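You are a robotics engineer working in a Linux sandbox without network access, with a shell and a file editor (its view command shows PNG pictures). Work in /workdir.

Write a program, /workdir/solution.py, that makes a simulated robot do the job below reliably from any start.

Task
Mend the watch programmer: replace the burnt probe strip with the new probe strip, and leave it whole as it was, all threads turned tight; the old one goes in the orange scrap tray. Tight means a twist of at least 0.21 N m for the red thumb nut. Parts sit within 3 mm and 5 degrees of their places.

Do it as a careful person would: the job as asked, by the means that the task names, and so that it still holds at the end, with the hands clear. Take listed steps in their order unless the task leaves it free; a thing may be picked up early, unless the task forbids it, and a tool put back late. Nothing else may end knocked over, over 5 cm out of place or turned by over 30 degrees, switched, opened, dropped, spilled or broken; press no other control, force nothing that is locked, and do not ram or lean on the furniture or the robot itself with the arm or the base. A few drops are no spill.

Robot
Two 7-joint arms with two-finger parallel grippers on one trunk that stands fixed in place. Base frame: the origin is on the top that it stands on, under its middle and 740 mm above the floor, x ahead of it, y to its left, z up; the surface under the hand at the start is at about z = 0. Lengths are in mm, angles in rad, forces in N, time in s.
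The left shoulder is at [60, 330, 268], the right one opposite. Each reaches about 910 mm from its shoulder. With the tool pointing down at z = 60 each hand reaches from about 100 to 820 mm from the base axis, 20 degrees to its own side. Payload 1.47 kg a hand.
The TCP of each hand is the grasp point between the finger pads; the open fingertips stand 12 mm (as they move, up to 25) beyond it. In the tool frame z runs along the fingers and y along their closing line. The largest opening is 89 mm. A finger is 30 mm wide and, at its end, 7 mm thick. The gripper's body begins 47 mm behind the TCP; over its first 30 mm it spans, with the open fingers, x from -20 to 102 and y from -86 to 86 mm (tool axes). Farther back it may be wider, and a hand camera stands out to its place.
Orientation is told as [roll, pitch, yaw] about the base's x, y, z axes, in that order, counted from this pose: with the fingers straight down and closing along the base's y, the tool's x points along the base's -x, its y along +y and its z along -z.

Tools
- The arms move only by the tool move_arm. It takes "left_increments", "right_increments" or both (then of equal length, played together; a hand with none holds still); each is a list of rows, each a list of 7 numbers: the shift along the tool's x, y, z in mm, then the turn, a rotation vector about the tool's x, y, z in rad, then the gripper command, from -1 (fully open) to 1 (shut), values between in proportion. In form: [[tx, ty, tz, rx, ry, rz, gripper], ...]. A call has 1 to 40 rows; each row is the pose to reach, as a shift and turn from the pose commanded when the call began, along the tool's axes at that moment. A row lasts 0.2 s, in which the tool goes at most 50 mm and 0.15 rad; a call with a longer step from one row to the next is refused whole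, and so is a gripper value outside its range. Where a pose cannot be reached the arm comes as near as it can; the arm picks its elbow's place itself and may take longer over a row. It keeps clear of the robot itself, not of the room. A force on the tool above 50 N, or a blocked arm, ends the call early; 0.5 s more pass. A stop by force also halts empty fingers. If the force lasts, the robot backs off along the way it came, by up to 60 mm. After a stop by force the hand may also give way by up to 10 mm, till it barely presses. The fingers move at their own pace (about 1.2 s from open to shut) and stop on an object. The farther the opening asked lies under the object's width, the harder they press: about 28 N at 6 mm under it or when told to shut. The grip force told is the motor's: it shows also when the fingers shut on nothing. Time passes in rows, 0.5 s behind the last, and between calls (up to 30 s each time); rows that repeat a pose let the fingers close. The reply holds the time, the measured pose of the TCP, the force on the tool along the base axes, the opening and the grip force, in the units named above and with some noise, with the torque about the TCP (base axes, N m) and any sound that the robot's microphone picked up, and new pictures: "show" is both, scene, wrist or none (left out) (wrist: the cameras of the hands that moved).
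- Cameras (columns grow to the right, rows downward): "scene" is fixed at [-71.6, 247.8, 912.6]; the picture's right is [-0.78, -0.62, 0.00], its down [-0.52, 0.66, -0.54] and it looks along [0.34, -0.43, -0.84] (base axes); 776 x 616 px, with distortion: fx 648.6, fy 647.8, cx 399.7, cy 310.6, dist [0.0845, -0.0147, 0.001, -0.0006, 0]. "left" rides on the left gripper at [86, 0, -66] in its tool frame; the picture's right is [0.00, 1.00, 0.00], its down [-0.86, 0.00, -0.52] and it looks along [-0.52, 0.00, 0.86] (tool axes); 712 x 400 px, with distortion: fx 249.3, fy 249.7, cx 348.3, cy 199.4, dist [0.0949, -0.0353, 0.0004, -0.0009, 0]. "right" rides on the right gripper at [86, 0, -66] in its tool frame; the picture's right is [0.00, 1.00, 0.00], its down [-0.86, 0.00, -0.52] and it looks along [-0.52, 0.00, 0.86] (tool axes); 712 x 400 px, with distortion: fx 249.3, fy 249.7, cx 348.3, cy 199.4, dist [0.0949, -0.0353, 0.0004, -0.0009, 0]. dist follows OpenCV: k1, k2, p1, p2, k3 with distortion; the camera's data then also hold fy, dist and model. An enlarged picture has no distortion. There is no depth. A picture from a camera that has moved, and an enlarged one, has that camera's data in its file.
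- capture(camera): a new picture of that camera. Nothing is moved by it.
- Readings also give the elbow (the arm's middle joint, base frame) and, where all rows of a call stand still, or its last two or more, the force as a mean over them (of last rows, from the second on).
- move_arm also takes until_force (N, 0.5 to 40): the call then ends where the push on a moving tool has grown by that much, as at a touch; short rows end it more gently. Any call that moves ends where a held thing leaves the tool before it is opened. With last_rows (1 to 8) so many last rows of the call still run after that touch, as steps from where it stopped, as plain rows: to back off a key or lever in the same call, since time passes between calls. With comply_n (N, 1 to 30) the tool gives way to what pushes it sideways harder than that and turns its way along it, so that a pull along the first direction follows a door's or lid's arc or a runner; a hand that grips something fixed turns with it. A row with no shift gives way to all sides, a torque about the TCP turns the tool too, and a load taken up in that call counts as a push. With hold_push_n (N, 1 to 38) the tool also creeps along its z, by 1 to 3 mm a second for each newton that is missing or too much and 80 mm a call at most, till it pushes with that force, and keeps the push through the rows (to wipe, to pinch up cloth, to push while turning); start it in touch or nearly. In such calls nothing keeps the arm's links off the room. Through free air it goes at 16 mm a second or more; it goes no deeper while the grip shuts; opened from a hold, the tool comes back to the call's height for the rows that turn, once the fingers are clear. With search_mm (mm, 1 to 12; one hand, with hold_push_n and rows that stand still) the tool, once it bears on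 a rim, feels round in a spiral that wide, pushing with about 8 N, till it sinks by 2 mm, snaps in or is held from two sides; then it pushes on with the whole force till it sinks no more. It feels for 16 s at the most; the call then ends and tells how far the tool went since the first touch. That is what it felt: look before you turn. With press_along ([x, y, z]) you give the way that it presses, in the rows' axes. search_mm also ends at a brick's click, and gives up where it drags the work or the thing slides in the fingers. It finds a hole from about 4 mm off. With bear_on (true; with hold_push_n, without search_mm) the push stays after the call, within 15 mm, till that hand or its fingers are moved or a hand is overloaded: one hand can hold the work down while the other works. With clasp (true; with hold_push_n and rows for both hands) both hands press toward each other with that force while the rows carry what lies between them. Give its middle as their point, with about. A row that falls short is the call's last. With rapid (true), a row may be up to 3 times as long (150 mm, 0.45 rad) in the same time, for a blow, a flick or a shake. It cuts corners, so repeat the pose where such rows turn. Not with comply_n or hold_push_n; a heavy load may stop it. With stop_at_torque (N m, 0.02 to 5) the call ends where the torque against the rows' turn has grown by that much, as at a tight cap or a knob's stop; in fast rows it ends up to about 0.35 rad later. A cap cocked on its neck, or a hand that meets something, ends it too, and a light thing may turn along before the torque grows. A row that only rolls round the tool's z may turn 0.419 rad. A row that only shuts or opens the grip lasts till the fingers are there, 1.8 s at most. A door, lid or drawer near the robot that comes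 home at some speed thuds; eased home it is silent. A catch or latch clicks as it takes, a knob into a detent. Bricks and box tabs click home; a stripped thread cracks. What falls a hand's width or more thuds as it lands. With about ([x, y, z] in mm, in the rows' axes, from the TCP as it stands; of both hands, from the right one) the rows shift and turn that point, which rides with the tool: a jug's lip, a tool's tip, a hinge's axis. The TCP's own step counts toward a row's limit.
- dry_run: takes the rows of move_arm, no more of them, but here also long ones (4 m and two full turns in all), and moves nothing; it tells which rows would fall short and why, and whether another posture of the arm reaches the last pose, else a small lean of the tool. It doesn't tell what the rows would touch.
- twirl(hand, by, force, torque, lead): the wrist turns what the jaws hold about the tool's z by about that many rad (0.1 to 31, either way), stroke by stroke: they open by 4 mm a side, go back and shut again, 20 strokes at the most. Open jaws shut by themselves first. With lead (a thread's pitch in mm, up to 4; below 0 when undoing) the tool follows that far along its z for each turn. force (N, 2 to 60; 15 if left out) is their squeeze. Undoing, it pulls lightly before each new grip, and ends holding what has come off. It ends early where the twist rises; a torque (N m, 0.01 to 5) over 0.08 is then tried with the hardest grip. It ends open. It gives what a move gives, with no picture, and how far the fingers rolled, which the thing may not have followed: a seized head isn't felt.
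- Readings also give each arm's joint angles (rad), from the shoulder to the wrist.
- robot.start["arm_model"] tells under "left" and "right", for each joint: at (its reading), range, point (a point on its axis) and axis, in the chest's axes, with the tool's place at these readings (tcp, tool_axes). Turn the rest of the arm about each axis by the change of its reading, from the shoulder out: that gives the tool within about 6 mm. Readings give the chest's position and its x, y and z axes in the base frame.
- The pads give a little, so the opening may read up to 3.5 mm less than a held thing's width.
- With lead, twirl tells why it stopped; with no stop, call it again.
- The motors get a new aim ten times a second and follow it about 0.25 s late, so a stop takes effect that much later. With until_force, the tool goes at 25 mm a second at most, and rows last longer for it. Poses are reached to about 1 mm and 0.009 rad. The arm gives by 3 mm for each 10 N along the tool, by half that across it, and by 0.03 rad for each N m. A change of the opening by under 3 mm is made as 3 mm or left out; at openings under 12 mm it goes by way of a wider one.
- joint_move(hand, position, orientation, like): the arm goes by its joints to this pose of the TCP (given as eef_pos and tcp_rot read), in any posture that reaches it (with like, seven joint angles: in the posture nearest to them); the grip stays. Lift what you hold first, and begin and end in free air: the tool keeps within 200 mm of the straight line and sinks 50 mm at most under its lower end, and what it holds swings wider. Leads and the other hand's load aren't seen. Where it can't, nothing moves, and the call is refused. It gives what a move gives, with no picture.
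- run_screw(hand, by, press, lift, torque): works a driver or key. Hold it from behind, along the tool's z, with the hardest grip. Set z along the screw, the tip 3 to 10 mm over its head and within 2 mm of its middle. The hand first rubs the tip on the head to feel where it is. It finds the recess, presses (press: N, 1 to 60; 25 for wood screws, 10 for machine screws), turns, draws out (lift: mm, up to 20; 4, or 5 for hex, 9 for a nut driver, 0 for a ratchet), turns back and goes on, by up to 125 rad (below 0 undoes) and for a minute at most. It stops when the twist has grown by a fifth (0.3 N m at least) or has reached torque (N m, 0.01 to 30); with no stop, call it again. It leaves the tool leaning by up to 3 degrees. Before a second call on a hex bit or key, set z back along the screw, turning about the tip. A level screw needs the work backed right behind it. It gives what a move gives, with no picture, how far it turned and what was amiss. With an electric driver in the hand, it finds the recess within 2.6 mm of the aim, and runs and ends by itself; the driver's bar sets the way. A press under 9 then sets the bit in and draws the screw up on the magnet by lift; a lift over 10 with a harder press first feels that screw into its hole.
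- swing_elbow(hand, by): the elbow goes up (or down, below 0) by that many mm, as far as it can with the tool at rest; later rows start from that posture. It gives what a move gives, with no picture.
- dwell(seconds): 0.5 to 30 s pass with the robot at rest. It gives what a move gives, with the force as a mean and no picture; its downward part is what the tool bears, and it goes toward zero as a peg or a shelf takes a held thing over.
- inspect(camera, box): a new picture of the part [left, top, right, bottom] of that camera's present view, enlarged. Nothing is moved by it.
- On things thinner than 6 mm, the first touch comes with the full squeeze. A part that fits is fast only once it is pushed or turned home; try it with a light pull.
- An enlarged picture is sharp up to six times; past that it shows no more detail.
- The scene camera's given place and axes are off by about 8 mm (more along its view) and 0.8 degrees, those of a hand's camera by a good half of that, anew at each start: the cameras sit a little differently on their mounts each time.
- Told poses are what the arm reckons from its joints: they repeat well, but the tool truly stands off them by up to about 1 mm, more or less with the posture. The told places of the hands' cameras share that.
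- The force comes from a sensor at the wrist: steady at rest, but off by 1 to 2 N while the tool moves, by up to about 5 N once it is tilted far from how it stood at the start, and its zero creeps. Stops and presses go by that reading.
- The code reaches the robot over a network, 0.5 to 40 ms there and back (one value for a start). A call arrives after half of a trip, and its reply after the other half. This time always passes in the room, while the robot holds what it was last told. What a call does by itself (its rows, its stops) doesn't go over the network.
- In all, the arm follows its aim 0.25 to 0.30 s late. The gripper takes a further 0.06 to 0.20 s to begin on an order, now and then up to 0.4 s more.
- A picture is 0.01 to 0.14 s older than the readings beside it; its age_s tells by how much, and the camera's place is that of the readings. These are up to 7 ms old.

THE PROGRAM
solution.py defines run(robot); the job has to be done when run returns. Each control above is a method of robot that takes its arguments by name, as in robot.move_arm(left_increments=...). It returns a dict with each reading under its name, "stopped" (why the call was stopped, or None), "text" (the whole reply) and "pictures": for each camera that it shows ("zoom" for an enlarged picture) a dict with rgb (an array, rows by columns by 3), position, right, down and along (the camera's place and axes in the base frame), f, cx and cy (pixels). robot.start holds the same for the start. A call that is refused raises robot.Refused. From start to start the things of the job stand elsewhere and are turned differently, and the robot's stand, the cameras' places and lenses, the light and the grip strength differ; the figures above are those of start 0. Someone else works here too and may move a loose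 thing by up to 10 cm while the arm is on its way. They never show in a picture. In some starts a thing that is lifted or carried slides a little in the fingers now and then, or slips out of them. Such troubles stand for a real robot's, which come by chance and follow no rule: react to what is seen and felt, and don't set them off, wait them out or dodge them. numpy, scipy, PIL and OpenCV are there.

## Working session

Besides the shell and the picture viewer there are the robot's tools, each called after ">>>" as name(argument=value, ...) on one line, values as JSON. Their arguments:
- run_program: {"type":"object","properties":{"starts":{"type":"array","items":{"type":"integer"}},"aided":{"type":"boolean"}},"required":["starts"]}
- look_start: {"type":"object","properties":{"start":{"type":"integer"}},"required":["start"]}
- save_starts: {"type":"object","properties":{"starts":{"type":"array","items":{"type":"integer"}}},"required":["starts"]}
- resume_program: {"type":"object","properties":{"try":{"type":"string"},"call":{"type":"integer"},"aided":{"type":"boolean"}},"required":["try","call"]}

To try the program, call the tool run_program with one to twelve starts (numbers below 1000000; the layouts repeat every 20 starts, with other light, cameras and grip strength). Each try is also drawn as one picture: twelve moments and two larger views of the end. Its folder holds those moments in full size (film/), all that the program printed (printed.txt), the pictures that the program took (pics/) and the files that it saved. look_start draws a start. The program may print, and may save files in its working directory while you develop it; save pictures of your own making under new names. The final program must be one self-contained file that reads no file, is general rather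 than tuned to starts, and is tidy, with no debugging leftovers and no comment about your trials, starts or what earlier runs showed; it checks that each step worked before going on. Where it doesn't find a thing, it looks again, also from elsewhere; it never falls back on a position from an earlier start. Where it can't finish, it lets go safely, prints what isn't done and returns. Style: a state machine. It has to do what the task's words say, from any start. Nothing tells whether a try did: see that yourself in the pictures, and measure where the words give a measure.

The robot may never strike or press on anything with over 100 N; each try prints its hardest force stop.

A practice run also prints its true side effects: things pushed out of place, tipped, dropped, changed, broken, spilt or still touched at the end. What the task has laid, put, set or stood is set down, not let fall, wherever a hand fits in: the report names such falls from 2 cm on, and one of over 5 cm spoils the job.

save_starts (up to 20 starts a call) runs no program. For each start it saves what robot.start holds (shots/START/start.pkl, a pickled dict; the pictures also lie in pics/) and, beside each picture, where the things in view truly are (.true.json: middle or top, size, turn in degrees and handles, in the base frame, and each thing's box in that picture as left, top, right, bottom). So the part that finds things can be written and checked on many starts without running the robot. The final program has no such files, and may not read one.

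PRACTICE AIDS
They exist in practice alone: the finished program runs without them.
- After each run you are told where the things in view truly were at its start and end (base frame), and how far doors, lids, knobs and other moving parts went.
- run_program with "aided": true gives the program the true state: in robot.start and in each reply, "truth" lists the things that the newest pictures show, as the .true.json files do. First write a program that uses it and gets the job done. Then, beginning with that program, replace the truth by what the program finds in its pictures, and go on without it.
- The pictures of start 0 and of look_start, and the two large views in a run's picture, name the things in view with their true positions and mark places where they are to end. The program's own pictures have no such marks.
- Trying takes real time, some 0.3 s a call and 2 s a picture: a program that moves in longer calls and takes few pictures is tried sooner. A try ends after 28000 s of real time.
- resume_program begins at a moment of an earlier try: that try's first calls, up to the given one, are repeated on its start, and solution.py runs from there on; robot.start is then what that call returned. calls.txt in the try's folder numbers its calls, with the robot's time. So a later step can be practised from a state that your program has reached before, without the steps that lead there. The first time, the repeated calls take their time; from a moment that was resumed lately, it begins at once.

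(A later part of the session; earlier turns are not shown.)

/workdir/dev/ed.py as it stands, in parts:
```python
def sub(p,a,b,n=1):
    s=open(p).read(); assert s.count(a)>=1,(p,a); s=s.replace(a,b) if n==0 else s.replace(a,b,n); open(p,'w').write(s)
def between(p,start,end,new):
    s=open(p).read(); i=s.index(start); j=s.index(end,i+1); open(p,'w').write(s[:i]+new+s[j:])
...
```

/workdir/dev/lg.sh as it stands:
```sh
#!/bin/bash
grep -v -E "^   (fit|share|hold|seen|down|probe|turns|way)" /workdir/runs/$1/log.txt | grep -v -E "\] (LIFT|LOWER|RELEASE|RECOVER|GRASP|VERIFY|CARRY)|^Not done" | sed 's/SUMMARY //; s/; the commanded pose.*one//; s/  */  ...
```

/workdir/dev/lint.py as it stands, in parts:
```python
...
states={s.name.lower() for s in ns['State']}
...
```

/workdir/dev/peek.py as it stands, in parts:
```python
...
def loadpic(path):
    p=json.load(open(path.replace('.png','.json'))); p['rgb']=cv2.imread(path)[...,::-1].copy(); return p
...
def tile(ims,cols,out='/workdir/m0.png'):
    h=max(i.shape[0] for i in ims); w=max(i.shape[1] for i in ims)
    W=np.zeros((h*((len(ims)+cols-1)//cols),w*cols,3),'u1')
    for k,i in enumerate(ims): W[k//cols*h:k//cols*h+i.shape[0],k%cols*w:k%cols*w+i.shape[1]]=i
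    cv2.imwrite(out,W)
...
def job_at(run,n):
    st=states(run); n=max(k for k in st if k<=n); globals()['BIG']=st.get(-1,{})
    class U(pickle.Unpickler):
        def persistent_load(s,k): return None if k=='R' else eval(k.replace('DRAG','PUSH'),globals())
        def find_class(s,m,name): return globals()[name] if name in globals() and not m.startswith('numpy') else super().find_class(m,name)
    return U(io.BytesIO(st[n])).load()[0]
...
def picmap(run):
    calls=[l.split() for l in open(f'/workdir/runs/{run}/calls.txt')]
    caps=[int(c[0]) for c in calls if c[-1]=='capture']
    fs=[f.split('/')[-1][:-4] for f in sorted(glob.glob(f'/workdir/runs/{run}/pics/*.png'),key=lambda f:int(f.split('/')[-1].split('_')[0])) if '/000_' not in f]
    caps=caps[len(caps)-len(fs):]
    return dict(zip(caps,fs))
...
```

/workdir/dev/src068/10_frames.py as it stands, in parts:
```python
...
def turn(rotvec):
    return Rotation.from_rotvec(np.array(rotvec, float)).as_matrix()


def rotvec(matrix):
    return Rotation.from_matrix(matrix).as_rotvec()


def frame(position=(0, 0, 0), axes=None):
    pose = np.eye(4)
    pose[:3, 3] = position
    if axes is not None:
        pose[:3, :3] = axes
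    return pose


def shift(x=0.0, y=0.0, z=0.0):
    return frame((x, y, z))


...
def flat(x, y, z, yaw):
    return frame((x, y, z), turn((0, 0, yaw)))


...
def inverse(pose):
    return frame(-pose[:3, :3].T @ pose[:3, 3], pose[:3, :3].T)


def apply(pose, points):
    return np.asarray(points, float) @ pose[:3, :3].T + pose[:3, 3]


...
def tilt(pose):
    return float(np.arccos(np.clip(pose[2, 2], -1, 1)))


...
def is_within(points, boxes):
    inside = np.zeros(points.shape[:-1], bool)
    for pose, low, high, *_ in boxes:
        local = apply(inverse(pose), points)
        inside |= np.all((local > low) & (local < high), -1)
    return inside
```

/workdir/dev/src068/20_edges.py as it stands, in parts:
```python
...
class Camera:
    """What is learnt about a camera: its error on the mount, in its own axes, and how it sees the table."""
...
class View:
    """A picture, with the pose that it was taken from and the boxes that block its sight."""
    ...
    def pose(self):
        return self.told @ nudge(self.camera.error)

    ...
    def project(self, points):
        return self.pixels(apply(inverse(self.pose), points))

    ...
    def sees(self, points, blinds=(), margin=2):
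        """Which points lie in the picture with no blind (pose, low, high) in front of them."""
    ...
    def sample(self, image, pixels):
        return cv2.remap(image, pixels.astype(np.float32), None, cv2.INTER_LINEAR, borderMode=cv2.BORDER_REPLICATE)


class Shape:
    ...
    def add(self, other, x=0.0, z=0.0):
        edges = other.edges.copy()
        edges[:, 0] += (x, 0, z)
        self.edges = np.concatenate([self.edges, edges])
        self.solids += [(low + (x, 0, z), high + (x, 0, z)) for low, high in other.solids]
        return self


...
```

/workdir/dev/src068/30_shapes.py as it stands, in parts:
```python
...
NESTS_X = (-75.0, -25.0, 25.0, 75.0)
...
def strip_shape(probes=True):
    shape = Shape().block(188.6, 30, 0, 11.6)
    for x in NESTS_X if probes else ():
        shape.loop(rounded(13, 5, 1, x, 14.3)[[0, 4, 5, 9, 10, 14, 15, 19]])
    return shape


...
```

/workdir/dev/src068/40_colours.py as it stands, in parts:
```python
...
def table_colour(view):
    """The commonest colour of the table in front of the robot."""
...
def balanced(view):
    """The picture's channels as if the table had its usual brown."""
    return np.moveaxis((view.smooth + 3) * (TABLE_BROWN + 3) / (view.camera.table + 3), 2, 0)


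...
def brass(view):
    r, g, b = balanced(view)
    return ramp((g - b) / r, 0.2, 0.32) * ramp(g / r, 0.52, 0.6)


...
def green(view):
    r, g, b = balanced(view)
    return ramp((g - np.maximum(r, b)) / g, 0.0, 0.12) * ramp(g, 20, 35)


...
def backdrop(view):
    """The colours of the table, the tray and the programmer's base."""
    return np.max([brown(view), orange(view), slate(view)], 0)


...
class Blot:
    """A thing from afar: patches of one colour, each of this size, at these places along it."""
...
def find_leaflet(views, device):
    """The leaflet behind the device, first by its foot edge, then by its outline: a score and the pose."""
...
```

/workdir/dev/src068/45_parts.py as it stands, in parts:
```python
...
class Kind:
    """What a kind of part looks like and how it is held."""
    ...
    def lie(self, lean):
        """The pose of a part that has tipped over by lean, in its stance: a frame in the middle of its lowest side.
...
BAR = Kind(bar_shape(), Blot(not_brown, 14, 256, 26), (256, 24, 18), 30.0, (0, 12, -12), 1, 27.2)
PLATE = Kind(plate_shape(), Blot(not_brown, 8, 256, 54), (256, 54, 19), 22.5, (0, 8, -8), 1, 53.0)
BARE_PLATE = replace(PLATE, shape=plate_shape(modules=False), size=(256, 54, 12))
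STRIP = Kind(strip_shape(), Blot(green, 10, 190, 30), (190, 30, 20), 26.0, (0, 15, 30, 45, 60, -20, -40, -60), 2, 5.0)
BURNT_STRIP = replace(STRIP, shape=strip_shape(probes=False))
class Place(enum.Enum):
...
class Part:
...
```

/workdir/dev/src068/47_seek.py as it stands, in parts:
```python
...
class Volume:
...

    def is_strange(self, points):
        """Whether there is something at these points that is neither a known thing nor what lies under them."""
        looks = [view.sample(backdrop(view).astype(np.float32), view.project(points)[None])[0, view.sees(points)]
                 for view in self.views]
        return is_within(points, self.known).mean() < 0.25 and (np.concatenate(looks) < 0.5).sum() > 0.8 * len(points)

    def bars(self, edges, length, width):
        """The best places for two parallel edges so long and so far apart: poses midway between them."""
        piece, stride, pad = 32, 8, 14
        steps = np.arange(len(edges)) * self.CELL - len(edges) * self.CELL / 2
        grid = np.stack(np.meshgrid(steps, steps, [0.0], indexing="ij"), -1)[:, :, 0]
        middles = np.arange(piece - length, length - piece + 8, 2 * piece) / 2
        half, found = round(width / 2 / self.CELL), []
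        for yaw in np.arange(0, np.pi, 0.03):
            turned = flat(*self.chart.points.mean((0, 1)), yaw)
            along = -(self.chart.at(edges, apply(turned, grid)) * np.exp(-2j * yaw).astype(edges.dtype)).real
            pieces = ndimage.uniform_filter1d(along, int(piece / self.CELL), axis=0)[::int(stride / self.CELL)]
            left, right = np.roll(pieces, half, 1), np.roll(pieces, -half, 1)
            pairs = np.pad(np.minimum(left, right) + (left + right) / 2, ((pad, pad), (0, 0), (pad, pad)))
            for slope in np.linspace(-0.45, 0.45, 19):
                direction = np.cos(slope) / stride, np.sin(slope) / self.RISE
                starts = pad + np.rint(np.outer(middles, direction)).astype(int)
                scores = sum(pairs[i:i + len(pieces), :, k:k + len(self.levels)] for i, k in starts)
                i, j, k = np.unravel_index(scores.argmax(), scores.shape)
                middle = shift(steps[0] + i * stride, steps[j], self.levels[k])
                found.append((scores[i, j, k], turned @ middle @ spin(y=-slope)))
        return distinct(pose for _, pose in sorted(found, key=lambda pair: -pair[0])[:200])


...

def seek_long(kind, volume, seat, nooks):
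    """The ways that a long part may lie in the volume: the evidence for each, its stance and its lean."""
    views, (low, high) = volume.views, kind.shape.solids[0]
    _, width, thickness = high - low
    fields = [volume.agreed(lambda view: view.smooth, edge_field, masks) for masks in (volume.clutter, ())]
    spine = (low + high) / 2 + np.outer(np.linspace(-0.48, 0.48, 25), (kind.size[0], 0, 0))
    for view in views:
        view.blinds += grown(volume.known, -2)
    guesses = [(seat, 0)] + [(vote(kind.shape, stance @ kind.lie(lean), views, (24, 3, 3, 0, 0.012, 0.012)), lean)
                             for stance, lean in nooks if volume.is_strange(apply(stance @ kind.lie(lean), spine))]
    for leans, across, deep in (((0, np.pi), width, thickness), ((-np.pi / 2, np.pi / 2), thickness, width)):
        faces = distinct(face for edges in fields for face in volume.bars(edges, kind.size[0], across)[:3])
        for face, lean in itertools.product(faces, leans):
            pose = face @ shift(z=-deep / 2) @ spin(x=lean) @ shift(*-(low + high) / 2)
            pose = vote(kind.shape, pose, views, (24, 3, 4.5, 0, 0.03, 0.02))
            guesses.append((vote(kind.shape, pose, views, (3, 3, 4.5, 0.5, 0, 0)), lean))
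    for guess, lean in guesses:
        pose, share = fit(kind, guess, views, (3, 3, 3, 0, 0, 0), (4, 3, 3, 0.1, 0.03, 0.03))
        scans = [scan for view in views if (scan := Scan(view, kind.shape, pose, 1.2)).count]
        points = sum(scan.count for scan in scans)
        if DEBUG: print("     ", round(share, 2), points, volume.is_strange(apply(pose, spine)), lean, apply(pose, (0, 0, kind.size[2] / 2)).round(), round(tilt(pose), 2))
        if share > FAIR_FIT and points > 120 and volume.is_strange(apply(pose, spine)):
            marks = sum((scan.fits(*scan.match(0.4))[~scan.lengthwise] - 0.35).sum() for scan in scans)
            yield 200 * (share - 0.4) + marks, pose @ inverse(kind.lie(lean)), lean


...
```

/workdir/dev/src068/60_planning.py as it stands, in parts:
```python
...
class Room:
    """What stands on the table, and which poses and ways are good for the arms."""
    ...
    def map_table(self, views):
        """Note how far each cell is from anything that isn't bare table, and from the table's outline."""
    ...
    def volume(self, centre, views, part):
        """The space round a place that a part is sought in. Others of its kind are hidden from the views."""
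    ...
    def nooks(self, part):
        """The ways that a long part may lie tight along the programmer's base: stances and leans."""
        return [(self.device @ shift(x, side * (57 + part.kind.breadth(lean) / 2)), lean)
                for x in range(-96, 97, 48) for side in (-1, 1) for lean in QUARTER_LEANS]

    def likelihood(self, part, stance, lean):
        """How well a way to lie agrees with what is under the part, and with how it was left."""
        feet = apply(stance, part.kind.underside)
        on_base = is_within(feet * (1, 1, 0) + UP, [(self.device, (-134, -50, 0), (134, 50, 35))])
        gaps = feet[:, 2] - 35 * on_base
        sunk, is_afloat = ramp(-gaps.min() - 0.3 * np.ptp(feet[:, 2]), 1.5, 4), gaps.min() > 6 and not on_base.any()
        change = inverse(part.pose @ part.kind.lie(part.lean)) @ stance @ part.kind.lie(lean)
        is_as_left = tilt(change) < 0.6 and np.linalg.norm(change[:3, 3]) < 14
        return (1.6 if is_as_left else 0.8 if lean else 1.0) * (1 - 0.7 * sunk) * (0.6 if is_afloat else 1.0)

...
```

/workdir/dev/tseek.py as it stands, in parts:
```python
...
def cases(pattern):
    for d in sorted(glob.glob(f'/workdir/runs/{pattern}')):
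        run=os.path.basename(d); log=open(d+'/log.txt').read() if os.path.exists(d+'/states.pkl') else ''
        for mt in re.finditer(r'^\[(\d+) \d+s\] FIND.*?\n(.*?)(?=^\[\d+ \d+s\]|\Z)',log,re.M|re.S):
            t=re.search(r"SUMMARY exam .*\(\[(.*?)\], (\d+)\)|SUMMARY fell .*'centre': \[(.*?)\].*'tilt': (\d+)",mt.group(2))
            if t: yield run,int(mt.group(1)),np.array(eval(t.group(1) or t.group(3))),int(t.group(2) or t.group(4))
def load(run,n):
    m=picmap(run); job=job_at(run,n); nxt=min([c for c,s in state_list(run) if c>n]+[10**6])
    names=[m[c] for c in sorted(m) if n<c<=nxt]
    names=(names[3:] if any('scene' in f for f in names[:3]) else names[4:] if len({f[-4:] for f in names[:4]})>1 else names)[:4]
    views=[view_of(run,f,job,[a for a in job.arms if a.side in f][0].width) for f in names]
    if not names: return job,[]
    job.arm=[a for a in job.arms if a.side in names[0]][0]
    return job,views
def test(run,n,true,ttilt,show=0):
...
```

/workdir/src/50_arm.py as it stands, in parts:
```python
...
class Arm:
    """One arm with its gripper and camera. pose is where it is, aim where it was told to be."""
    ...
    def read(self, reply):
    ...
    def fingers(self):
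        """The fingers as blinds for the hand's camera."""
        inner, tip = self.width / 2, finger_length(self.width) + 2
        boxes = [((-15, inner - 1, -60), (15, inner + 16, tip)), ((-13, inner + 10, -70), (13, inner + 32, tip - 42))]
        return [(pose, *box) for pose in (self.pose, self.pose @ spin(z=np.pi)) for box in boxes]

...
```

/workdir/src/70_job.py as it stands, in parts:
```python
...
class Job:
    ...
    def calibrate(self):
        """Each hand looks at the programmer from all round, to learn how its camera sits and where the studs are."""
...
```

View /tmp/m.png

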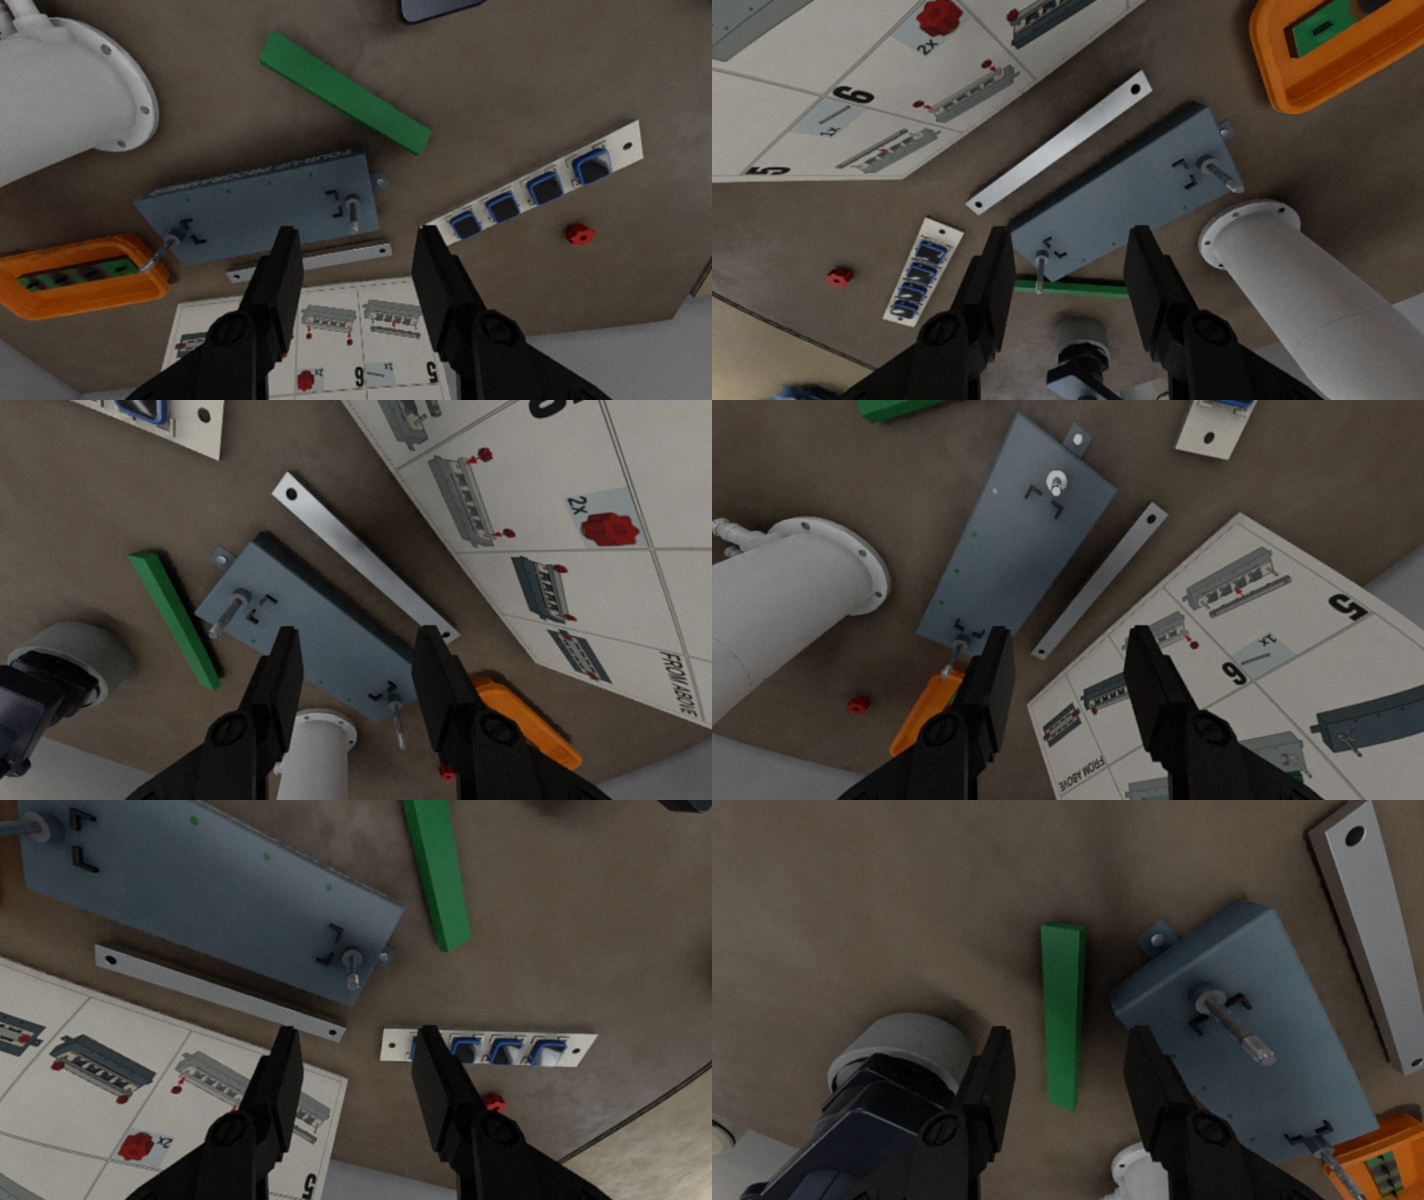

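```bash
cd /workdir && cat > /tmp/r173.py <<'E'
exec(open('/workdir/dev/peek.py').read())
run='072_start173'; m=picmap(run)
cams={'left':Camera(),'right':Camera()}
def V(c,width=52):
    side=m[c].split('_')[1]
    v=View(loadpic(f'/workdir/runs/{run}/pics/{m[c]}.png'),cams[side])
    axes=np.column_stack([(0,1,0),(-.857,0,-.516),(-.516,0,.857)])
    tool=v.told@inverse(frame((86,0,-66),turn(rotvec(axes))))
    v.blinds=Arm.fingers(types.SimpleNamespace(width=width,pose=tool)); return v
cams['left'].table=table_colour(V(7,89)); cams['right'].table=table_colour(V(13,89))
dev=flat(230,-205,0,-np.pi/2)
import os
if os.path.exists('/tmp/c173.pkl'): cams['left'].error,cams['right'].error=pickle.load(open('/tmp/c173.pkl','rb'))
else:
    for side,cs in (('left',(19,21,23,25)),('right',(30,32,34,36))):
        print(calibrate([V(c,89) for c in cs],dev,cams[side])[1],cams[side].error)
    pickle.dump((cams['left'].error,cams['right'].error),open('/tmp/c173.pkl','wb'))
arms=[types.SimpleNamespace(base=np.array([60,y])) for y in (330,-330.)]
new=Part('new',STRIP,shift(z=35),None,pose=flat(125,-67,0,np.radians(-132)))
parts=[new,Part('plate',PLATE,None,Place.TABLE,pose=flat(289,120,0,np.radians(-68))),Part('bar',BAR,None,Place.TABLE,pose=flat(337,-183,0,-np.pi/2)),
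 Part('burnt',BURNT_STRIP,None,Place.TRAY,pose=flat(280,-525,4,-np.pi/2))]
room=Room(arms,parts); room.device=dev; room.tray=flat(280,-525,0,-np.pi/2)
ov=[V(c,89) for c in (7,9,13,15)]; room.leaflet=find_leaflet(ov,dev)[1]; room.map_table(ov)
groups=[(285,287,289,291),(294,296,298,300),(317,319,321,323),(345,348,350,352),(368,370,372,374),(379,381,383,385),(402,404,406,408),(411,413,415,417),(422,424,426,428),(437,439,441,443),(446,448,450,452),(458,460,462,464),(539,541,543,545)]
E
cat > /tmp/v.py <<'E'
exec(open('/tmp/r173.py').read())
DEBUG=False
for g in groups:
    views=[V(c) for c in g]
    ways=list(seek_long(STRIP,room.volume(new.pose,views,new),dev@new.seat,room.nooks(new)))
    print(g,[ (round(w[0]),round(room.likelihood(new,*w[1:]),2),w[1][:3,3].round().tolist(),round(tilt(w[1]),2),round(w[2],1)) for w in sorted(ways,key=lambda w:-w[0])[:4]],flush=True)
E
time python3 /tmp/v.py
```

```text
0.8211738954769432 [ 1.58  1.7   2.02  0.   -0.01 -0.01]
0.7918921175684702 [-4.59  3.7   4.02 -0.01 -0.    0.  ]
(285, 287, 289, 291) [(50, np.float64(0.24), [346.0, -172.0, -13.0], 0.45, 1.6)]
(294, 296, 298, 300) [(54, np.float64(0.24), [117.0, -73.0, -3.0], 0.52, -1.6), (24, np.float64(0.24), [119.0, -79.0, -6.0], 0.06, 3.1), (23, np.float64(0.24), [118.0, -78.0, -7.0], 0.06, 3.1), (21, np.float64(1.6), [121.0, -76.0, 2.0], 0.06, 0)]
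(317, 319, 321, 323) [(33, np.float64(0.8), [329.0, -192.0, 5.0], 0.16, 3.1)]
(345, 348, 350, 352) [(63, np.float64(1.6), [121.0, -76.0, 8.0], 0.5, 0), (41, np.float64(0.24), [352.0, -198.0, -22.0], 0.51, 1.6)]
(368, 370, 372, 374) [(83, np.float64(0.24), [342.0, -151.0, -24.0], 0.29, 1.6), (76, np.float64(0.24), [341.0, -150.0, -23.0], 0.29, 1.6), (32, np.float64(0.24), [333.0, -151.0, -26.0], 0.29, -1.6)]
(379, 381, 383, 385) [(50, np.float64(0.24), [129.0, -66.0, -5.0], 0.06, 3.1), (30, np.float64(0.24), [133.0, -71.0, -13.0], 0.19, 1.6)]
(402, 404, 406, 408) []
(411, 413, 415, 417) [(44, np.float64(0.24), [125.0, -69.0, -6.0], 0.05, 3.1), (39, np.float64(0.24), [124.0, -65.0, -2.0], 0.48, -1.6)]
(422, 424, 426, 428) [(77, np.float64(0.24), [128.0, -73.0, -16.0], 0.21, 1.6), (38, np.float64(0.24), [135.0, -72.0, -5.0], 0.22, 1.6)]
(437, 439, 441, 443) [(38, np.float64(0.24), [344.0, -149.0, -16.0], 0.35, 1.6), (34, np.float64(0.48), [297.0, -182.0, 13.0], 0.18, 3.1), (30, np.float64(0.24), [126.0, -66.0, -5.0], 0.05, 3.1)]
(446, 448, 450, 452) [(46, np.float64(0.24), [128.0, -69.0, -2.0], 0.09, 3.1), (38, np.float64(0.24), [128.0, -67.0, -5.0], 0.08, 3.1), (36, np.float64(0.25), [128.0, -69.0, -1.0], 0.1, 3.1), (34, np.float64(1.6), [127.0, -67.0, 3.0], 0.05, 0)]
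(458, 460, 462, 464) [(38, np.float64(0.57), [302.0, -187.0, -2.0], 0.01, np.float64(3.1)), (33, np.float64(0.24), [292.0, -244.0, 6.0], 0.07, np.float64(-1.6)), (31, np.float64(0.5), [303.0, -268.0, -2.0], 0.02, np.float64(3.1)), (29, np.float64(0.62), [302.0, -171.0, -2.0], 0.02, np.float64(3.1))]
(539, 541, 543, 545) [(33, np.float64(0.48), [311.0, -143.0, 22.0], 0.26, 3.1)]
real	5m47.723s
user	5m40.934s
sys	0m1.139s
```

```bash
cd /workdir && cat > /tmp/e.py <<'E'
exec(open('/workdir/dev/ed.py').read())
K='/workdir/src/47_seek.py'
sub(P, 'STRIP = Kind(strip_shape(), Blot(green, 10, 190, 30), (190, 30, 20), 26.0,', 'STRIP = Kind(strip_shape(), Blot(green, 10, 190, 30), (190, 30, 15), 26.0,')
between(K, '    def is_strange(self, points):', '    def bars(self', '''    def has(self, points, colour):
        """Whether there is something of the colour at these points, other than a known thing or the backdrop."""
        looks = [[view.sample(each(view).astype(np.float32), view.project(points)[None])[0, view.sees(points)]
                  for view in self.views] for each in (backdrop, colour)]
        plain, coloured = (np.concatenate(amounts) > 0.5 for amounts in looks)
        return (is_within(points, self.known).mean() < 0.25 and (~plain).sum() > 0.8 * len(points)
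                and coloured.sum() > 0.3 * len(points))

''')
sub(K, 'for stance, lean in nooks if volume.is_strange(apply(stance @ kind.lie(lean), spine))]',
       'for stance, lean in nooks if volume.has(apply(stance @ kind.lie(lean), spine), colour)]')
sub(K, '    views, (low, high) = volume.views, kind.shape.solids[0]\n', '    views, colour, (low, high) = volume.views, kind.blot.colour, kind.shape.solids[0]\n')
sub(K, 'points, volume.is_strange(apply(pose, spine)), lean', 'points, volume.has(apply(pose, spine), colour), lean')
sub(K, 'points > 120 and volume.is_strange(apply(pose, spine)):', 'points > 120 and volume.has(apply(pose, spine), colour):')
sub(G, '''        """How well a way to lie agrees with what is under the part, and with how it was left."""''',
       '''        """How well a way to lie agrees with what is under the part, and with how a hand left it."""''')
sub(G, "is_as_left = tilt(change) < 0.6 and np.linalg.norm(change[:3, 3]) < 14", "is_as_left = part.place is not Place.TABLE and tilt(change) < 0.6 and np.linalg.norm(change[:3, 3]) < 14")
E
cat dev/ed.py; python3 /tmp/e.py; python3 dev/lint.py; grep -n "def has" -A10 src/47_seek.py; grep -n "def likelihood" -A10 src/60_planning.py; sed -n '200,256p' runs/072_start173/calls.txt | awk '{printf "%s:%s:%s ", $1,$2,substr($4,1,6)}'; cat dev/tlike.py; cat dev/drop.py
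```

```text
def sub(p,a,b,n=1):
    s=open(p).read(); assert s.count(a)>=1,(p,a); s=s.replace(a,b) if n==0 else s.replace(a,b,n); open(p,'w').write(s)
def between(p,start,end,new):
    s=open(p).read(); i=s.index(start); j=s.index(end,i+1); open(p,'w').write(s[:i]+new+s[j:])
J='/workdir/src/70_job.py'; A='/workdir/src/50_arm.py'; W='/workdir/src/55_wrench.py'; G='/workdir/src/60_planning.py'; P='/workdir/src/45_parts.py'; S='/workdir/src/30_shapes.py'; C='/workdir/src/40_colours.py'; E='/workdir/src/20_edges.py'; F='/workdir/src/10_frames.py'; H='/workdir/src/00_header.py'; D='/workdir/dev/debug.py'
36:    def has(self, points, colour):
37-        """Whether there is something of the colour at these points, other than a known thing or the backdrop."""
38-        looks = [[view.sample(each(view).astype(np.float32), view.project(points)[None])[0, view.sees(points)]
39-                  for view in self.views] for each in (backdrop, colour)]
40-        plain, coloured = (np.concatenate(amounts) > 0.5 for amounts in looks)
41-        return (is_within(points, self.known).mean() < 0.25 and (~plain).sum() > 0.8 * len(points)
42-                and coloured.sum() > 0.3 * len(points))
43-
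44-    def bars(self, edges, length, width):
45-        """The best places for two parallel edges so long and so far apart: poses midway between them."""
46-        piece, stride, pad = 32, 8, 14
154:    def likelihood(self, part, stance, lean):
155-        """How well a way to lie agrees with what is under the part, and with how a hand left it."""
156-        feet = apply(stance, part.kind.underside)
157-        on_base = is_within(feet * (1, 1, 0) + UP, [(self.device, (-134, -50, 0), (134, 50, 35))])
158-        gaps = feet[:, 2] - 35 * on_base
159-        sunk, is_afloat = ramp(-gaps.min() - 0.3 * np.ptp(feet[:, 2]), 1.5, 4), gaps.min() > 6 and not on_base.any()
160-        change = inverse(part.pose @ part.kind.lie(part.lean)) @ stance @ part.kind.lie(lean)
161-        is_as_left = part.place is not Place.TABLE and tilt(change) < 0.6 and np.linalg.norm(change[:3, 3]) < 14
162-        return (1.6 if is_as_left else 0.8 if lean else 1.0) * (1 - 0.7 * sunk) * (0.6 if is_afloat else 1.0)
163-
164-    def is_by_wall(self, arm):
200:402.0:move_a 201:404.2:move_a 202:407.1:move_a 203:408.2:move_a 204:409.6:move_a 205:411.4:move_a 206:411.4:captur 207:420.7:move_a 208:421.7:move_a 209:421.7:captur 210:421.9:dry_ru 211:422.9:move_a 212:424.1:move_a 213:425.1:move_a 214:426.1:move_a 215:426.1:captur 216:428.1:move_a 217:430.1:move_a 218:430.1:captur 219:431.4:move_a 220:431.4:captur 221:435.4:move_a 222:436.6:move_a 223:438.6:move_a 224:445.7:move_a 225:445.7:captur 226:449.9:move_a 227:449.9:captur 228:453.8:move_a 229:453.8:captur 230:458.0:move_a 231:458.1:captur 232:485.8:swing_ 233:494.4:move_a 234:495.6:move_a 235:495.6:captur 236:496.9:swing_ 237:501.7:move_a 238:501.8:captur 239:505.6:move_a 240:505.6:captur 241:510.1:move_a 242:510.1:captur 243:538.1:move_a 244:541.2:joint_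 245:543.6:joint_ 246:545.0:move_a 247:545.8:move_a 248:546.6:move_a 249:547.6:move_a 250:548.6:move_a 251:549.6:move_a 252:553.4:move_a 253:553.4:captur 254:558.1:move_a 255:558.1:captur 256:584.2:move_a exec(open('/workdir/dev/tseek.py').read().split("def test(")[0])
def old(room,part,stance,lean):
    feet = apply(stance, part.kind.underside)
    on_base = is_within(feet * (1, 1, 0) + UP, [(room.device, (-134, -50, 0), (134, 50, 35))])
    gaps = feet[:, 2] - 35 * on_base
    is_sunk, is_afloat = gaps.min() < -4 - 0.3 * np.ptp(feet[:, 2]), gaps.min() > 6 and not on_base.any()
    return (0.8 if lean else 1.0) * (0.3 if is_sunk else 0.6 if is_afloat else 1.0)
tot=[0,0,0]
for run,n,true,tt,ways in pickle.load(open('/tmp/ways.pkl','rb')):
    job=job_at(run,n); part=job.part; room=job.room; res=[]
    def ok(w):
        c=apply(w[1]@part.kind.lie(w[2]),(0,0,6 if part.kind in (PLATE,BARE_PLATE) else part.kind.size[2]/2))
        return np.linalg.norm(c-true)<7 and abs(np.degrees(tilt(w[1]@part.kind.lie(w[2])))-tt)<25
    if not ways: print('none',run,n,part.name,true,tt); continue
    for f in (old,Room.likelihood):
        sc=[w[0]*f(room,part,*w[1:]) for w in ways]
        good=max([s for s,w in zip(sc,ways) if ok(w)]+[0]); bad=max([s for s,w in zip(sc,ways) if not ok(w)]+[1])
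        res.append(good/bad)
    tot[0]+=1; tot[1]+=res[0]>1; tot[2]+=res[1]>1
    if min(res)<1.25: print(run,n,part.name[:10],true,tt,'old %.2f new %.2f'%tuple(res))
print(tot)

# ---- practice only: let go of the part somewhere on a carry, to exercise the recovery
import random
DROP_CHANCE = 0.4
DROP_ONLY = None
_follow, _travel, _examine = Arm.follow, Job.travel, Job.examine
_armed = {}
def travel(self, goal):
    if "rng" not in _armed: _armed.update(rng=random.Random(int(abs(self.room.device[0, 3] * 1e4)) + SEED), seen=set())
    key = len(self.steps)
    if self.holding and self.clarity and key not in _armed["seen"] and sys._getframe(1).f_code.co_name in ("bring",):
        _armed["seen"].add(key)
        if _armed["rng"].random() < DROP_CHANCE and (DROP_ONLY is None or self.part.kind in DROP_ONLY): _armed["job"] = self
    _travel(self, goal)
def follow(self, poses, openings=None, **stops):
    job = _armed.pop("job", None)
    if job is None: return _follow(self, poses, openings, **stops)
    k = _armed["rng"].randrange(len(poses) - 1)
    _follow(self, poses[:k + 2], ([self.opening] * k + [self.width + 8] * 2))
    print("SUMMARY drop", job.part.name, "to", job.target.name, "row", k, "of", len(poses), "foot", (inverse(job.room.device) @ poses[k] @ job.held)[:3, 3].round())
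    raise Slipped("let go")
def examine(self, centre, first=True):
    ok = _examine(self, centre, first)
    if not first: return ok
    p = self.part; c = apply(p.pose @ p.kind.lie(p.lean), (0, 0, p.kind.size[2] / 2))
    t = true_of(self, tname(p), c)
    print("SUMMARY exam", ok, p.place and p.place.name, "lean %.1f tilt %.2f" % (p.lean, tilt(p.pose)), c.round(), t and (t["centre"], t["tilt"]))
    return ok
import sys
SEED = 0
Arm.follow, Job.travel, Job.examine = follow, travel, examine
```

```bash
cd /workdir && cat > /tmp/v.py <<'E'
exec(open('/tmp/r173.py').read())
import multiprocessing as mp
cv2.setNumThreads(1)
new.place=Place.TABLE
def one(g):
    views=[V(c) for c in g]
    ways=list(seek_long(STRIP,room.volume(new.pose,views,new),dev@new.seat,room.nooks(new)))
    return g,[ (round(w[0]),round(float(room.likelihood(new,*w[1:])),2),w[1][:3,3].round().tolist(),round(tilt(w[1]),2),round(float(w[2]),1)) for w in sorted(ways,key=lambda w:-w[0])[:5]]
with mp.Pool(2) as p:
    for r in p.imap(one,groups): print(*r,flush=True)
E
time OMP_NUM_THREADS=1 python3 /tmp/v.py
```

```text
(285, 287, 289, 291) []
(294, 296, 298, 300) [(54, 0.24, [119.0, -75.0, -4.0], 0.52, -1.6), (24, 0.67, [118.0, -79.0, -1.0], 0.06, 3.1), (23, 0.5, [118.0, -78.0, -2.0], 0.06, 3.1), (21, 1.0, [121.0, -76.0, 2.0], 0.06, 0.0)]
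(317, 319, 321, 323) []
(345, 348, 350, 352) [(63, 1.0, [121.0, -76.0, 8.0], 0.5, 0.0)]
(368, 370, 372, 374) []
(379, 381, 383, 385) [(50, 0.8, [128.0, -66.0, 0.0], 0.06, 3.1), (30, 0.24, [131.0, -70.0, -13.0], 0.19, 1.6)]
(402, 404, 406, 408) []
(411, 413, 415, 417) [(44, 0.8, [125.0, -69.0, -1.0], 0.05, 3.1), (39, 0.24, [126.0, -66.0, -3.0], 0.48, -1.6)]
(422, 424, 426, 428) [(77, 0.24, [127.0, -72.0, -16.0], 0.21, 1.6), (38, 0.24, [134.0, -70.0, -5.0], 0.22, 1.6)]
(437, 439, 441, 443) [(30, 0.8, [126.0, -66.0, 0.0], 0.05, 3.1)]
(446, 448, 450, 452) [(46, 0.8, [128.0, -68.0, 3.0], 0.09, 3.1), (38, 0.8, [128.0, -67.0, -0.0], 0.08, 3.1), (36, 0.8, [128.0, -69.0, 4.0], 0.1, 3.1), (34, 1.0, [127.0, -67.0, 3.0], 0.05, 0.0), (31, 1.0, [127.0, -67.0, 4.0], 0.04, 0.0)]
(458, 460, 462, 464) []
(539, 541, 543, 545) []
real	2m54.595s
user	5m18.172s
sys	0m2.382s
```

```bash
cd /workdir && cat dev/tseek.py | head -40; cat > /tmp/v.py <<'E'
exec(open('/tmp/r173.py').read())
def probe_marks(pose, views):
    out=[]
    grid=np.array([[(x+dx,y,14) for dx in (-4,0,4) for y in (-4,-2,0,2,4)] for x in NESTS_X])
    pts=apply(pose,grid)
    for v in views:
        seen=v.sees(pts,[(pose,*s) for s in STRIP.shape.solids]).all(1)
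        r,g,b=balanced(v)
        a=v.sample((brass(v)*(1-green(v))).astype(np.float32),v.project(pts)).max(1)
        n=v.sample((1-green(v)).astype(np.float32),v.project(pts)).max(1)
        out.append(' '.join(f'{x:.1f}/{y:.1f}' for x,y in zip(a[seen],n[seen])))
    return out
for g in groups[4:11]: print(probe_marks(flat(126,-67,3,np.radians(-132)),[V(c) for c in g]))
print('upright, same run'); print(probe_marks(flat(222,23,0,np.radians(123)),[V(c,89) for c in (19,21,23,25,30,32,34,36)]))
for s,(x,y,t),dv in ((174,(114,71,106),(230,-205)),(172,(344,96,152),(330,-155)),(176,(323,112,110),(280,-155)),(171,(191,206,161),None),(168,(286,312,-95),(280,-5)),(177,(189,244,-101),(330,45)),(178,(219,303,-135),(330,45))):
    run=f'072_start{s}'; m=picmap(run); cs=sorted(m); cams={'left':Camera(),'right':Camera()}
    cams['left'].table=table_colour(V(cs[0],89)); cams['right'].table=table_colour(V(cs[2],89))
    vs=[V(c,89) for c in cs[4:8]]
    calibrate(vs,flat(*dv,0,-np.pi/2) if dv else flat(308,-53,0,-np.pi/4),cams['left'])
    print(s,probe_marks(flat(x,y,0,np.radians(t)),vs))
E
time python3 /tmp/v.py
```

```text
"""Offline test of seek_long on the FIND states of runs: python3 dev/tseek.py RUNGLOB... """
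exec(open('/workdir/dev/peek.py').read())
import time, os
def cases(pattern):
    for d in sorted(glob.glob(f'/workdir/runs/{pattern}')):
        run=os.path.basename(d); log=open(d+'/log.txt').read() if os.path.exists(d+'/states.pkl') else ''
        for mt in re.finditer(r'^\[(\d+) \d+s\] FIND.*?\n(.*?)(?=^\[\d+ \d+s\]|\Z)',log,re.M|re.S):
            t=re.search(r"SUMMARY exam .*\(\[(.*?)\], (\d+)\)|SUMMARY fell .*'centre': \[(.*?)\].*'tilt': (\d+)",mt.group(2))
            if t: yield run,int(mt.group(1)),np.array(eval(t.group(1) or t.group(3))),int(t.group(2) or t.group(4))
def load(run,n):
    m=picmap(run); job=job_at(run,n); nxt=min([c for c,s in state_list(run) if c>n]+[10**6])
    names=[m[c] for c in sorted(m) if n<c<=nxt]
    names=(names[3:] if any('scene' in f for f in names[:3]) else names[4:] if len({f[-4:] for f in names[:4]})>1 else names)[:4]
    views=[view_of(run,f,job,[a for a in job.arms if a.side in f][0].width) for f in names]
    if not names: return job,[]
    job.arm=[a for a in job.arms if a.side in names[0]][0]
    return job,views
def test(run,n,true,ttilt,show=0):
    job=job_at(run,n)
    if job.part.kind.is_small: return
    job,views=load(run,n); part=job.part; room=job.room
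    t=time.time(); room.walls=getattr(room,'walls',[])
    if len(views)<2: return
    volume=room.volume(part.pose,views,part)
    ways=sorted(seek_long(part.kind,volume,job.seat_for(job.arm),room.nooks(part)),key=lambda w:-w[0]*room.likelihood(part,*w[1:]))
    def desc(w):
        c=apply(w[1]@part.kind.lie(w[2]),(0,0,6 if part.kind is PLATE else part.kind.size[2]/2))
        return c,'ev %4.0f x%.2f lean %4.1f tilt %.2f err %s'%(w[0],room.likelihood(part,*w[1:]),w[2],tilt(w[1]),(c-true).round())
    ok=bool(ways) and np.linalg.norm(desc(ways[0])[0]-true)<7 and abs(np.degrees(tilt(ways[0][1]@part.kind.lie(ways[0][2])))-ttilt)<25
    print('OK ' if ok else 'BAD',run,n,part.name[:9],true.round(),ttilt,'%.0fs'%(time.time()-t),'|',' | '.join(desc(w)[1] for w in ways[:2 if ok else 3]),flush=True)
    return [overlay(v,[(part.kind.shape,ways[0][1]@part.kind.lie(ways[0][2]))] if ways else []) for v in views]
def job(c): test(*c)
if __name__=='__main__':
    cs=[]; seen=set()
    for a in sys.argv[1:]:
        for c in cases(a):
            key=(c[0],tuple(c[2]))
            if key not in seen and job_at(c[0],c[1]).part.kind is not NUT: seen.add(key); cs.append(c)
    import multiprocessing as mp
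    cv2.setNumThreads(1)
['0.0/0.0 0.0/0.0 0.0/0.0 0.0/0.0', '0.0/0.0 0.0/0.0 0.0/0.0 0.0/0.0', '0.0/0.0 0.0/0.0 0.0/0.0 0.0/0.0', '0.0/0.0 0.0/0.0 0.0/0.0 0.0/0.0']
['0.0/0.0 0.0/0.0', '0.0/0.0 0.0/0.0', '0.0/0.0 0.0/0.0 0.0/0.0 0.0/0.0', '']
['0.0/0.0 0.0/0.0 0.0/0.0 0.0/0.0', '0.0/0.0 0.0/0.0 0.0/0.0 0.0/0.0', '0.0/0.0 0.0/0.0 0.0/0.0 0.0/0.0', '0.0/0.0 0.0/0.0 0.0/0.0 0.0/0.0']
['0.0/0.0', '0.0/0.0 0.0/0.0', '0.0/0.0 0.0/0.0 0.0/0.0 0.0/0.0', '']
['0.0/0.0', '0.0/0.0 0.0/0.0 0.0/0.0', '', '']
['0.0/0.0 0.0/0.0 0.0/0.0 0.0/0.0', '0.0/0.0 0.0/0.0 0.0/0.0 0.0/0.0', '0.0/0.0 0.0/0.0 0.0/0.0 0.0/0.0', '0.0/0.0 0.0/0.0 0.0/0.0']
['0.0/1.0 0.0/0.0', '0.0/0.0', '0.0/0.0 0.0/0.0 0.0/0.0', '0.0/0.0']
upright, same run
['1.0/1.0 1.0/1.0 1.0/1.0 0.9/1.0', '0.6/1.0 0.0/1.0 1.0/1.0', '1.0/1.0', '1.0/1.0 1.0/1.0', '0.5/1.0 0.5/1.0 0.7/1.0 0.7/1.0', '0.9/1.0 0.6/1.0 0.7/1.0 0.7/1.0', '', '1.0/1.0 0.9/1.0 1.0/1.0 1.0/1.0']
174 ['', '', '0.8/1.0 1.0/1.0', '1.0/1.0 1.0/1.0']
172 ['0.9/1.0 0.9/1.0 0.9/1.0 0.8/1.0', '0.9/1.0 0.9/1.0 0.9/1.0 1.0/1.0', '0.7/1.0 0.9/1.0 1.0/1.0 0.9/1.0', '']
176 ['0.9/1.0 0.9/1.0 1.0/1.0 0.9/1.0', '0.9/1.0 0.8/1.0 0.8/1.0 0.8/0.9', '0.8/1.0 0.8/1.0 0.9/1.0 0.5/1.0', '']
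171 ['1.0/1.0 1.0/1.0 1.0/1.0', '1.0/1.0 1.0/1.0', '', '']
168 ['0.9/1.0 0.9/1.0 1.0/1.0 1.0/1.0', '0.5/0.5 0.3/0.3 0.8/1.0 0.3/1.0', '0.9/0.9 1.0/1.0 1.0/1.0 0.9/1.0', '']
177 ['0.8/1.0 0.8/1.0 1.0/1.0 1.0/1.0', '1.0/1.0 0.8/1.0', '1.0/1.0 0.8/1.0', '0.9/1.0 1.0/1.0']
178 ['1.0/1.0 1.0/1.0 1.0/1.0 1.0/1.0', '0.4/1.0 0.7/1.0 0.9/1.0 1.0/1.0', '0.6/1.0 0.8/1.0', '1.0/1.0']
real	0m7.999s
user	0m7.705s
sys	0m0.413s
```

```bash
cd /workdir && cat > /tmp/e.py <<'E'
exec(open('/workdir/dev/ed.py').read())
K='/workdir/src/47_seek.py'
sub(K, '''def seek_long(kind, volume, seat, nooks):''', '''def probe_marks(pose, views):
    """How many more of the new strip's brass probes show than are missing, if it has this pose."""
    patches = apply(pose, [[(x + dx, y, 14) for dx in (-4, 0, 4) for y in range(-4, 5, 2)] for x in NESTS_X])
    marks = 0
    for view in views:
        amounts = view.sample((brass(view) * (1 - green(view))).astype(np.float32), view.project(patches)).max(1)
        marks += np.sign(amounts - 0.25)[view.sees(patches, [(pose, *STRIP.shape.solids[0])]).all(1)].sum()
    return marks


def seek_long(kind, volume, seat, nooks):''')
sub(K, '''        points = sum(scan.count for scan in scans)
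''', '''        points, probes = sum(scan.count for scan in scans), probe_marks(pose, views) if kind is STRIP else 0
''')
sub(K, 'points > 120 and volume.has(apply(pose, spine), colour):', 'points > 120 and probes >= 0 and volume.has(apply(pose, spine), colour):')
sub(K, 'yield 200 * (share - 0.4) + marks, pose', 'yield 200 * (share - 0.4) + marks + 3 * probes, pose')
E
python3 /tmp/e.py; python3 dev/lint.py
cat > /tmp/t.py <<'E'
exec(open('/workdir/dev/tseek.py').read().split("if __name__")[0])
import multiprocessing as mp
cs=[]; seen=set()
for c in cases('0[3-6]*'):
    key=(c[0],tuple(np.round(c[2]/8)),c[3]//20)
    try:
        if key not in seen and job_at(c[0],c[1]).part.kind in (STRIP,BURNT_STRIP): seen.add(key); cs.append(c)
    except Exception: pass
print(len(cs),flush=True); cv2.setNumThreads(1)
def one(c):
    try: test(*c)
    except Exception as e: print('ERR',c[:2],repr(e)[:80])
with mp.Pool(2) as p: p.map(one,cs,1)
E
time OMP_NUM_THREADS=1 timeout 570 python3 /tmp/t.py | cut -c1-210; dev/lg.sh 060_start153 120 | grep -n "new probe" | head; python3 -c "
import pickle;print(sorted(pickle.load(open('/workdir/runs/060_start153/states.pkl','rb'))))"
```

```text
12
OK  035_start3 333 new probe [ 112. -137.   10.] 0 23s | ev   96 x1.60 lean  0.0 tilt 0.01 err [-1.  2. -1.] | ev   73 x0.80 lean  3.1 tilt 0.03 err [-0.  2. -3.]
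OK  035_start3 309 new probe [ 230. -198.   47.] 2 24s | ev  112 x1.60 lean  0.0 tilt 0.03 err [-0.  1. -2.] | ev   81 x0.80 lean  3.1 tilt 0.03 err [-0.  1. -5.]
BAD 035_start7 245 burnt pro [ 399. -394.   15.] 90 25s | 
OK  035_start6 225 burnt pro [315. -93.  38.] 14 28s | ev   97 x1.00 lean  0.0 tilt 0.23 err [-0. -1. -3.] | ev   77 x1.00 lean  0.0 tilt 0.22 err [-0. -0. -3.]
BAD 035_start7 304 new probe [ 330. -474.   14.] 0 25s | 
OK  064_start2 401 burnt pro [456.  -6.  44.] 1 28s | ev   53 x1.00 lean  0.0 tilt 0.03 err [-1.  1. -2.] | ev   53 x0.66 lean  3.1 tilt 0.04 err [-1.  0. -5.]
OK  064_start2 436 burnt pro [ 428. -225.   14.] 0 26s | ev   51 x1.60 lean  0.0 tilt 0.01 err [-1.  2. -3.] | ev   58 x0.80 lean  3.1 tilt 0.09 err [-1.  3. -5.]
OK  064_start7 206 burnt pro [ 365. -372.   44.] 1 26s | ev   84 x0.60 lean  0.0 tilt 0.01 err [-0.  2. -1.] | ev   81 x0.48 lean  3.1 tilt 0.02 err [ 0.  2. -4.]
OK  064_start7 232 burnt pro [ 330. -474.   14.] 0 26s | ev  111 x1.60 lean  0.0 tilt 0.03 err [ 0.  1. -1.] | ev  118 x0.80 lean  3.1 tilt 0.04 err [ 1.  1. -4.]
OK  064_start9 255 new probe [440. 107.  21.] 14 26s | ev  150 x1.00 lean  0.0 tilt 0.26 err [-1.  0. -1.] | ev   37 x0.80 lean  3.1 tilt 0.31 err [-1. -0. -4.]
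OK  064_start9 276 new probe [447. 117.  19.] 15 26s | ev  160 x1.00 lean  0.0 tilt 0.23 err [-0.  1. -1.]
OK  064_start9 300 new probe [447. 134.  10.] 0 24s | ev  129 x1.00 lean  0.0 tilt 0.00 err [ 0.  2. -1.] | ev   84 x1.00 lean  0.0 tilt 0.06 err [2. 0. 3.]
43:[262 556s] SIGHT new probe strip right tool [0. 0.] roll 1.0 -> SEAT [ 230. -205.] 90 roll 0.9
47:Done: new probe strip in its seat.
[-1, 0, 14, 41, 46, 55, 79, 81, 83, 87, 89, 90, 95, 104, 128, 130, 131, 133, 141, 142, 149, 150, 151, 153, 161, 162, 169, 170, 171, 175, 177, 185, 187, 196, 198, 200, 204, 206, 207, 216, 219, 228, 230, 232, 236, 238, 239, 241, 249, 251, 254, 259, 261, 262, 266, 275, 277, 279, 298, 300, 302, 305, 307, 315, 317, 319, 323, 330, 334, 336, 339, 341, 350, 352, 354, 358, 366, 369, 371, 374, 379, 388, 390, 392, 397, 419, 421, 424, 429, 436, 438, 440, 443, 465, 467, 470, 473, 481, 484, 486, 489, 491, 498, 499, 501, 504, 507, 515, 536, 538, 541, 543, 550, 566, 568, 571, 575]
real	2m44.702s
user	5m5.051s
sys	0m9.475s
```

```bash
cd /workdir && cat > /tmp/t.py <<'E'
exec(open('/workdir/dev/tseek.py').read().split("if __name__")[0])
DEBUG=True
ims=test('035_start7',245,np.array([399,-394,15.]),90)
tile(ims,2,'/tmp/m.png')
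E
python3 /tmp/t.py | cut -c1-200; grep -A12 "^\[245 " runs/035_start7/log.txt | cut -c1-160
```

```text
      0.37 263 False 0 [ 283. -158.   40.] 0.01
      0.26 414 False 0 [ 403. -391.   56.] 0.49
      0.24 470 False 3.141592653589793 [ 404. -395.   55.] 2.78
      0.26 385 False 0 [ 408. -403.   53.] 0.24
      0.26 493 False 3.141592653589793 [ 402. -401.   52.] 2.85
      0.25 405 False 0 [ 404. -391.   59.] 0.45
      0.22 472 False 3.141592653589793 [ 404. -391.   58.] 2.68
      0.32 297 False 0 [ 381. -468.    4.] 0.13
      0.4 392 False 3.141592653589793 [ 380. -463.    6.] 2.58
      0.45 415 False 0 [ 410. -394.   27.] 0.06
      0.41 484 False 3.141592653589793 [ 408. -394.   28.] 2.81
      0.39 336 False 0 [ 428. -338.   53.] 0.24
      0.44 424 False 3.141592653589793 [ 428. -348.   48.] 2.82
      0.58 496 False -1.5707963267948966 [ 402. -393.   16.] 1.58
      0.62 453 False 1.5707963267948966 [ 405. -393.   17.] 1.57
      0.6 485 False -1.5707963267948966 [ 401. -393.   14.] 1.58
      0.59 445 False 1.5707963267948966 [ 404. -393.   14.] 1.56
      0.47 497 False -1.5707963267948966 [ 401. -392.   15.] 1.58
      0.38 459 False 1.5707963267948966 [ 405. -388.   16.] 1.59
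      0.39 448 False -1.5707963267948966 [ 395. -443.   33.] 1.51
      0.42 442 False 1.5707963267948966 [ 399. -432.   33.] 1.63
      0.5 406 False -1.5707963267948966 [ 391. -482.   29.] 1.54
      0.42 372 False 1.5707963267948966 [ 395. -481.   27.] 1.61
BAD 035_start7 245 burnt pro [ 399. -394.   15.] 90 26s | 
[245 507s] FIND  
   fit 0.32 [ 4.6  2.9 -2.4] [ 8 -4 -1] at [ 283.2 -159.2   32.6]
   fit 0.35 [-0.9  0.7 -0.5] [23  0  4] at [ 387.  -457.1    5.7]
   fit 0.33 [-3.1  1.4  3.3] [-89 -11   4] at [ 384.6 -459.3   17.3]
   fit 0.25 [-4.2 -0.1  0. ] [-8  2  9] at [ 403.8 -436.3   37.6]
   fit 0.29 [ 1.4 -2.2  4.3] [-66  -1  -9] at [ 401.8 -455.8   45.2]
   fit 0.37 [-1.1 -0.9  2. ] [ 24  -3 -13] at [ 382.4 -450.2   -3.8]
   fit 0.37 [ 0.8  0.5 -0.7] [ 17 -18  -4] at [ 380.7 -450.7    6.4]
   fit 0.37 [3.9 1.6 2.9] [-9  0 -1] at [ 390.9 -481.    -1.3]
   fit 0.38 [3.8 0.9 2.9] [-46  14 -12] at [ 385.4 -476.6    2.1]
   fit 0.36 [ 4.3  0.1 -0.1] [11 -5 -5] at [ 389.  -458.3    5.1]
   fit 0.44 [2.5 0.7 0. ] [ 6  0 -8] at [ 377.4 -459.2   10.2]
   fit 0.41 [1.6 0.7 0.9] [-48  -6  11] at [ 397.  -462.1    8.8]
```

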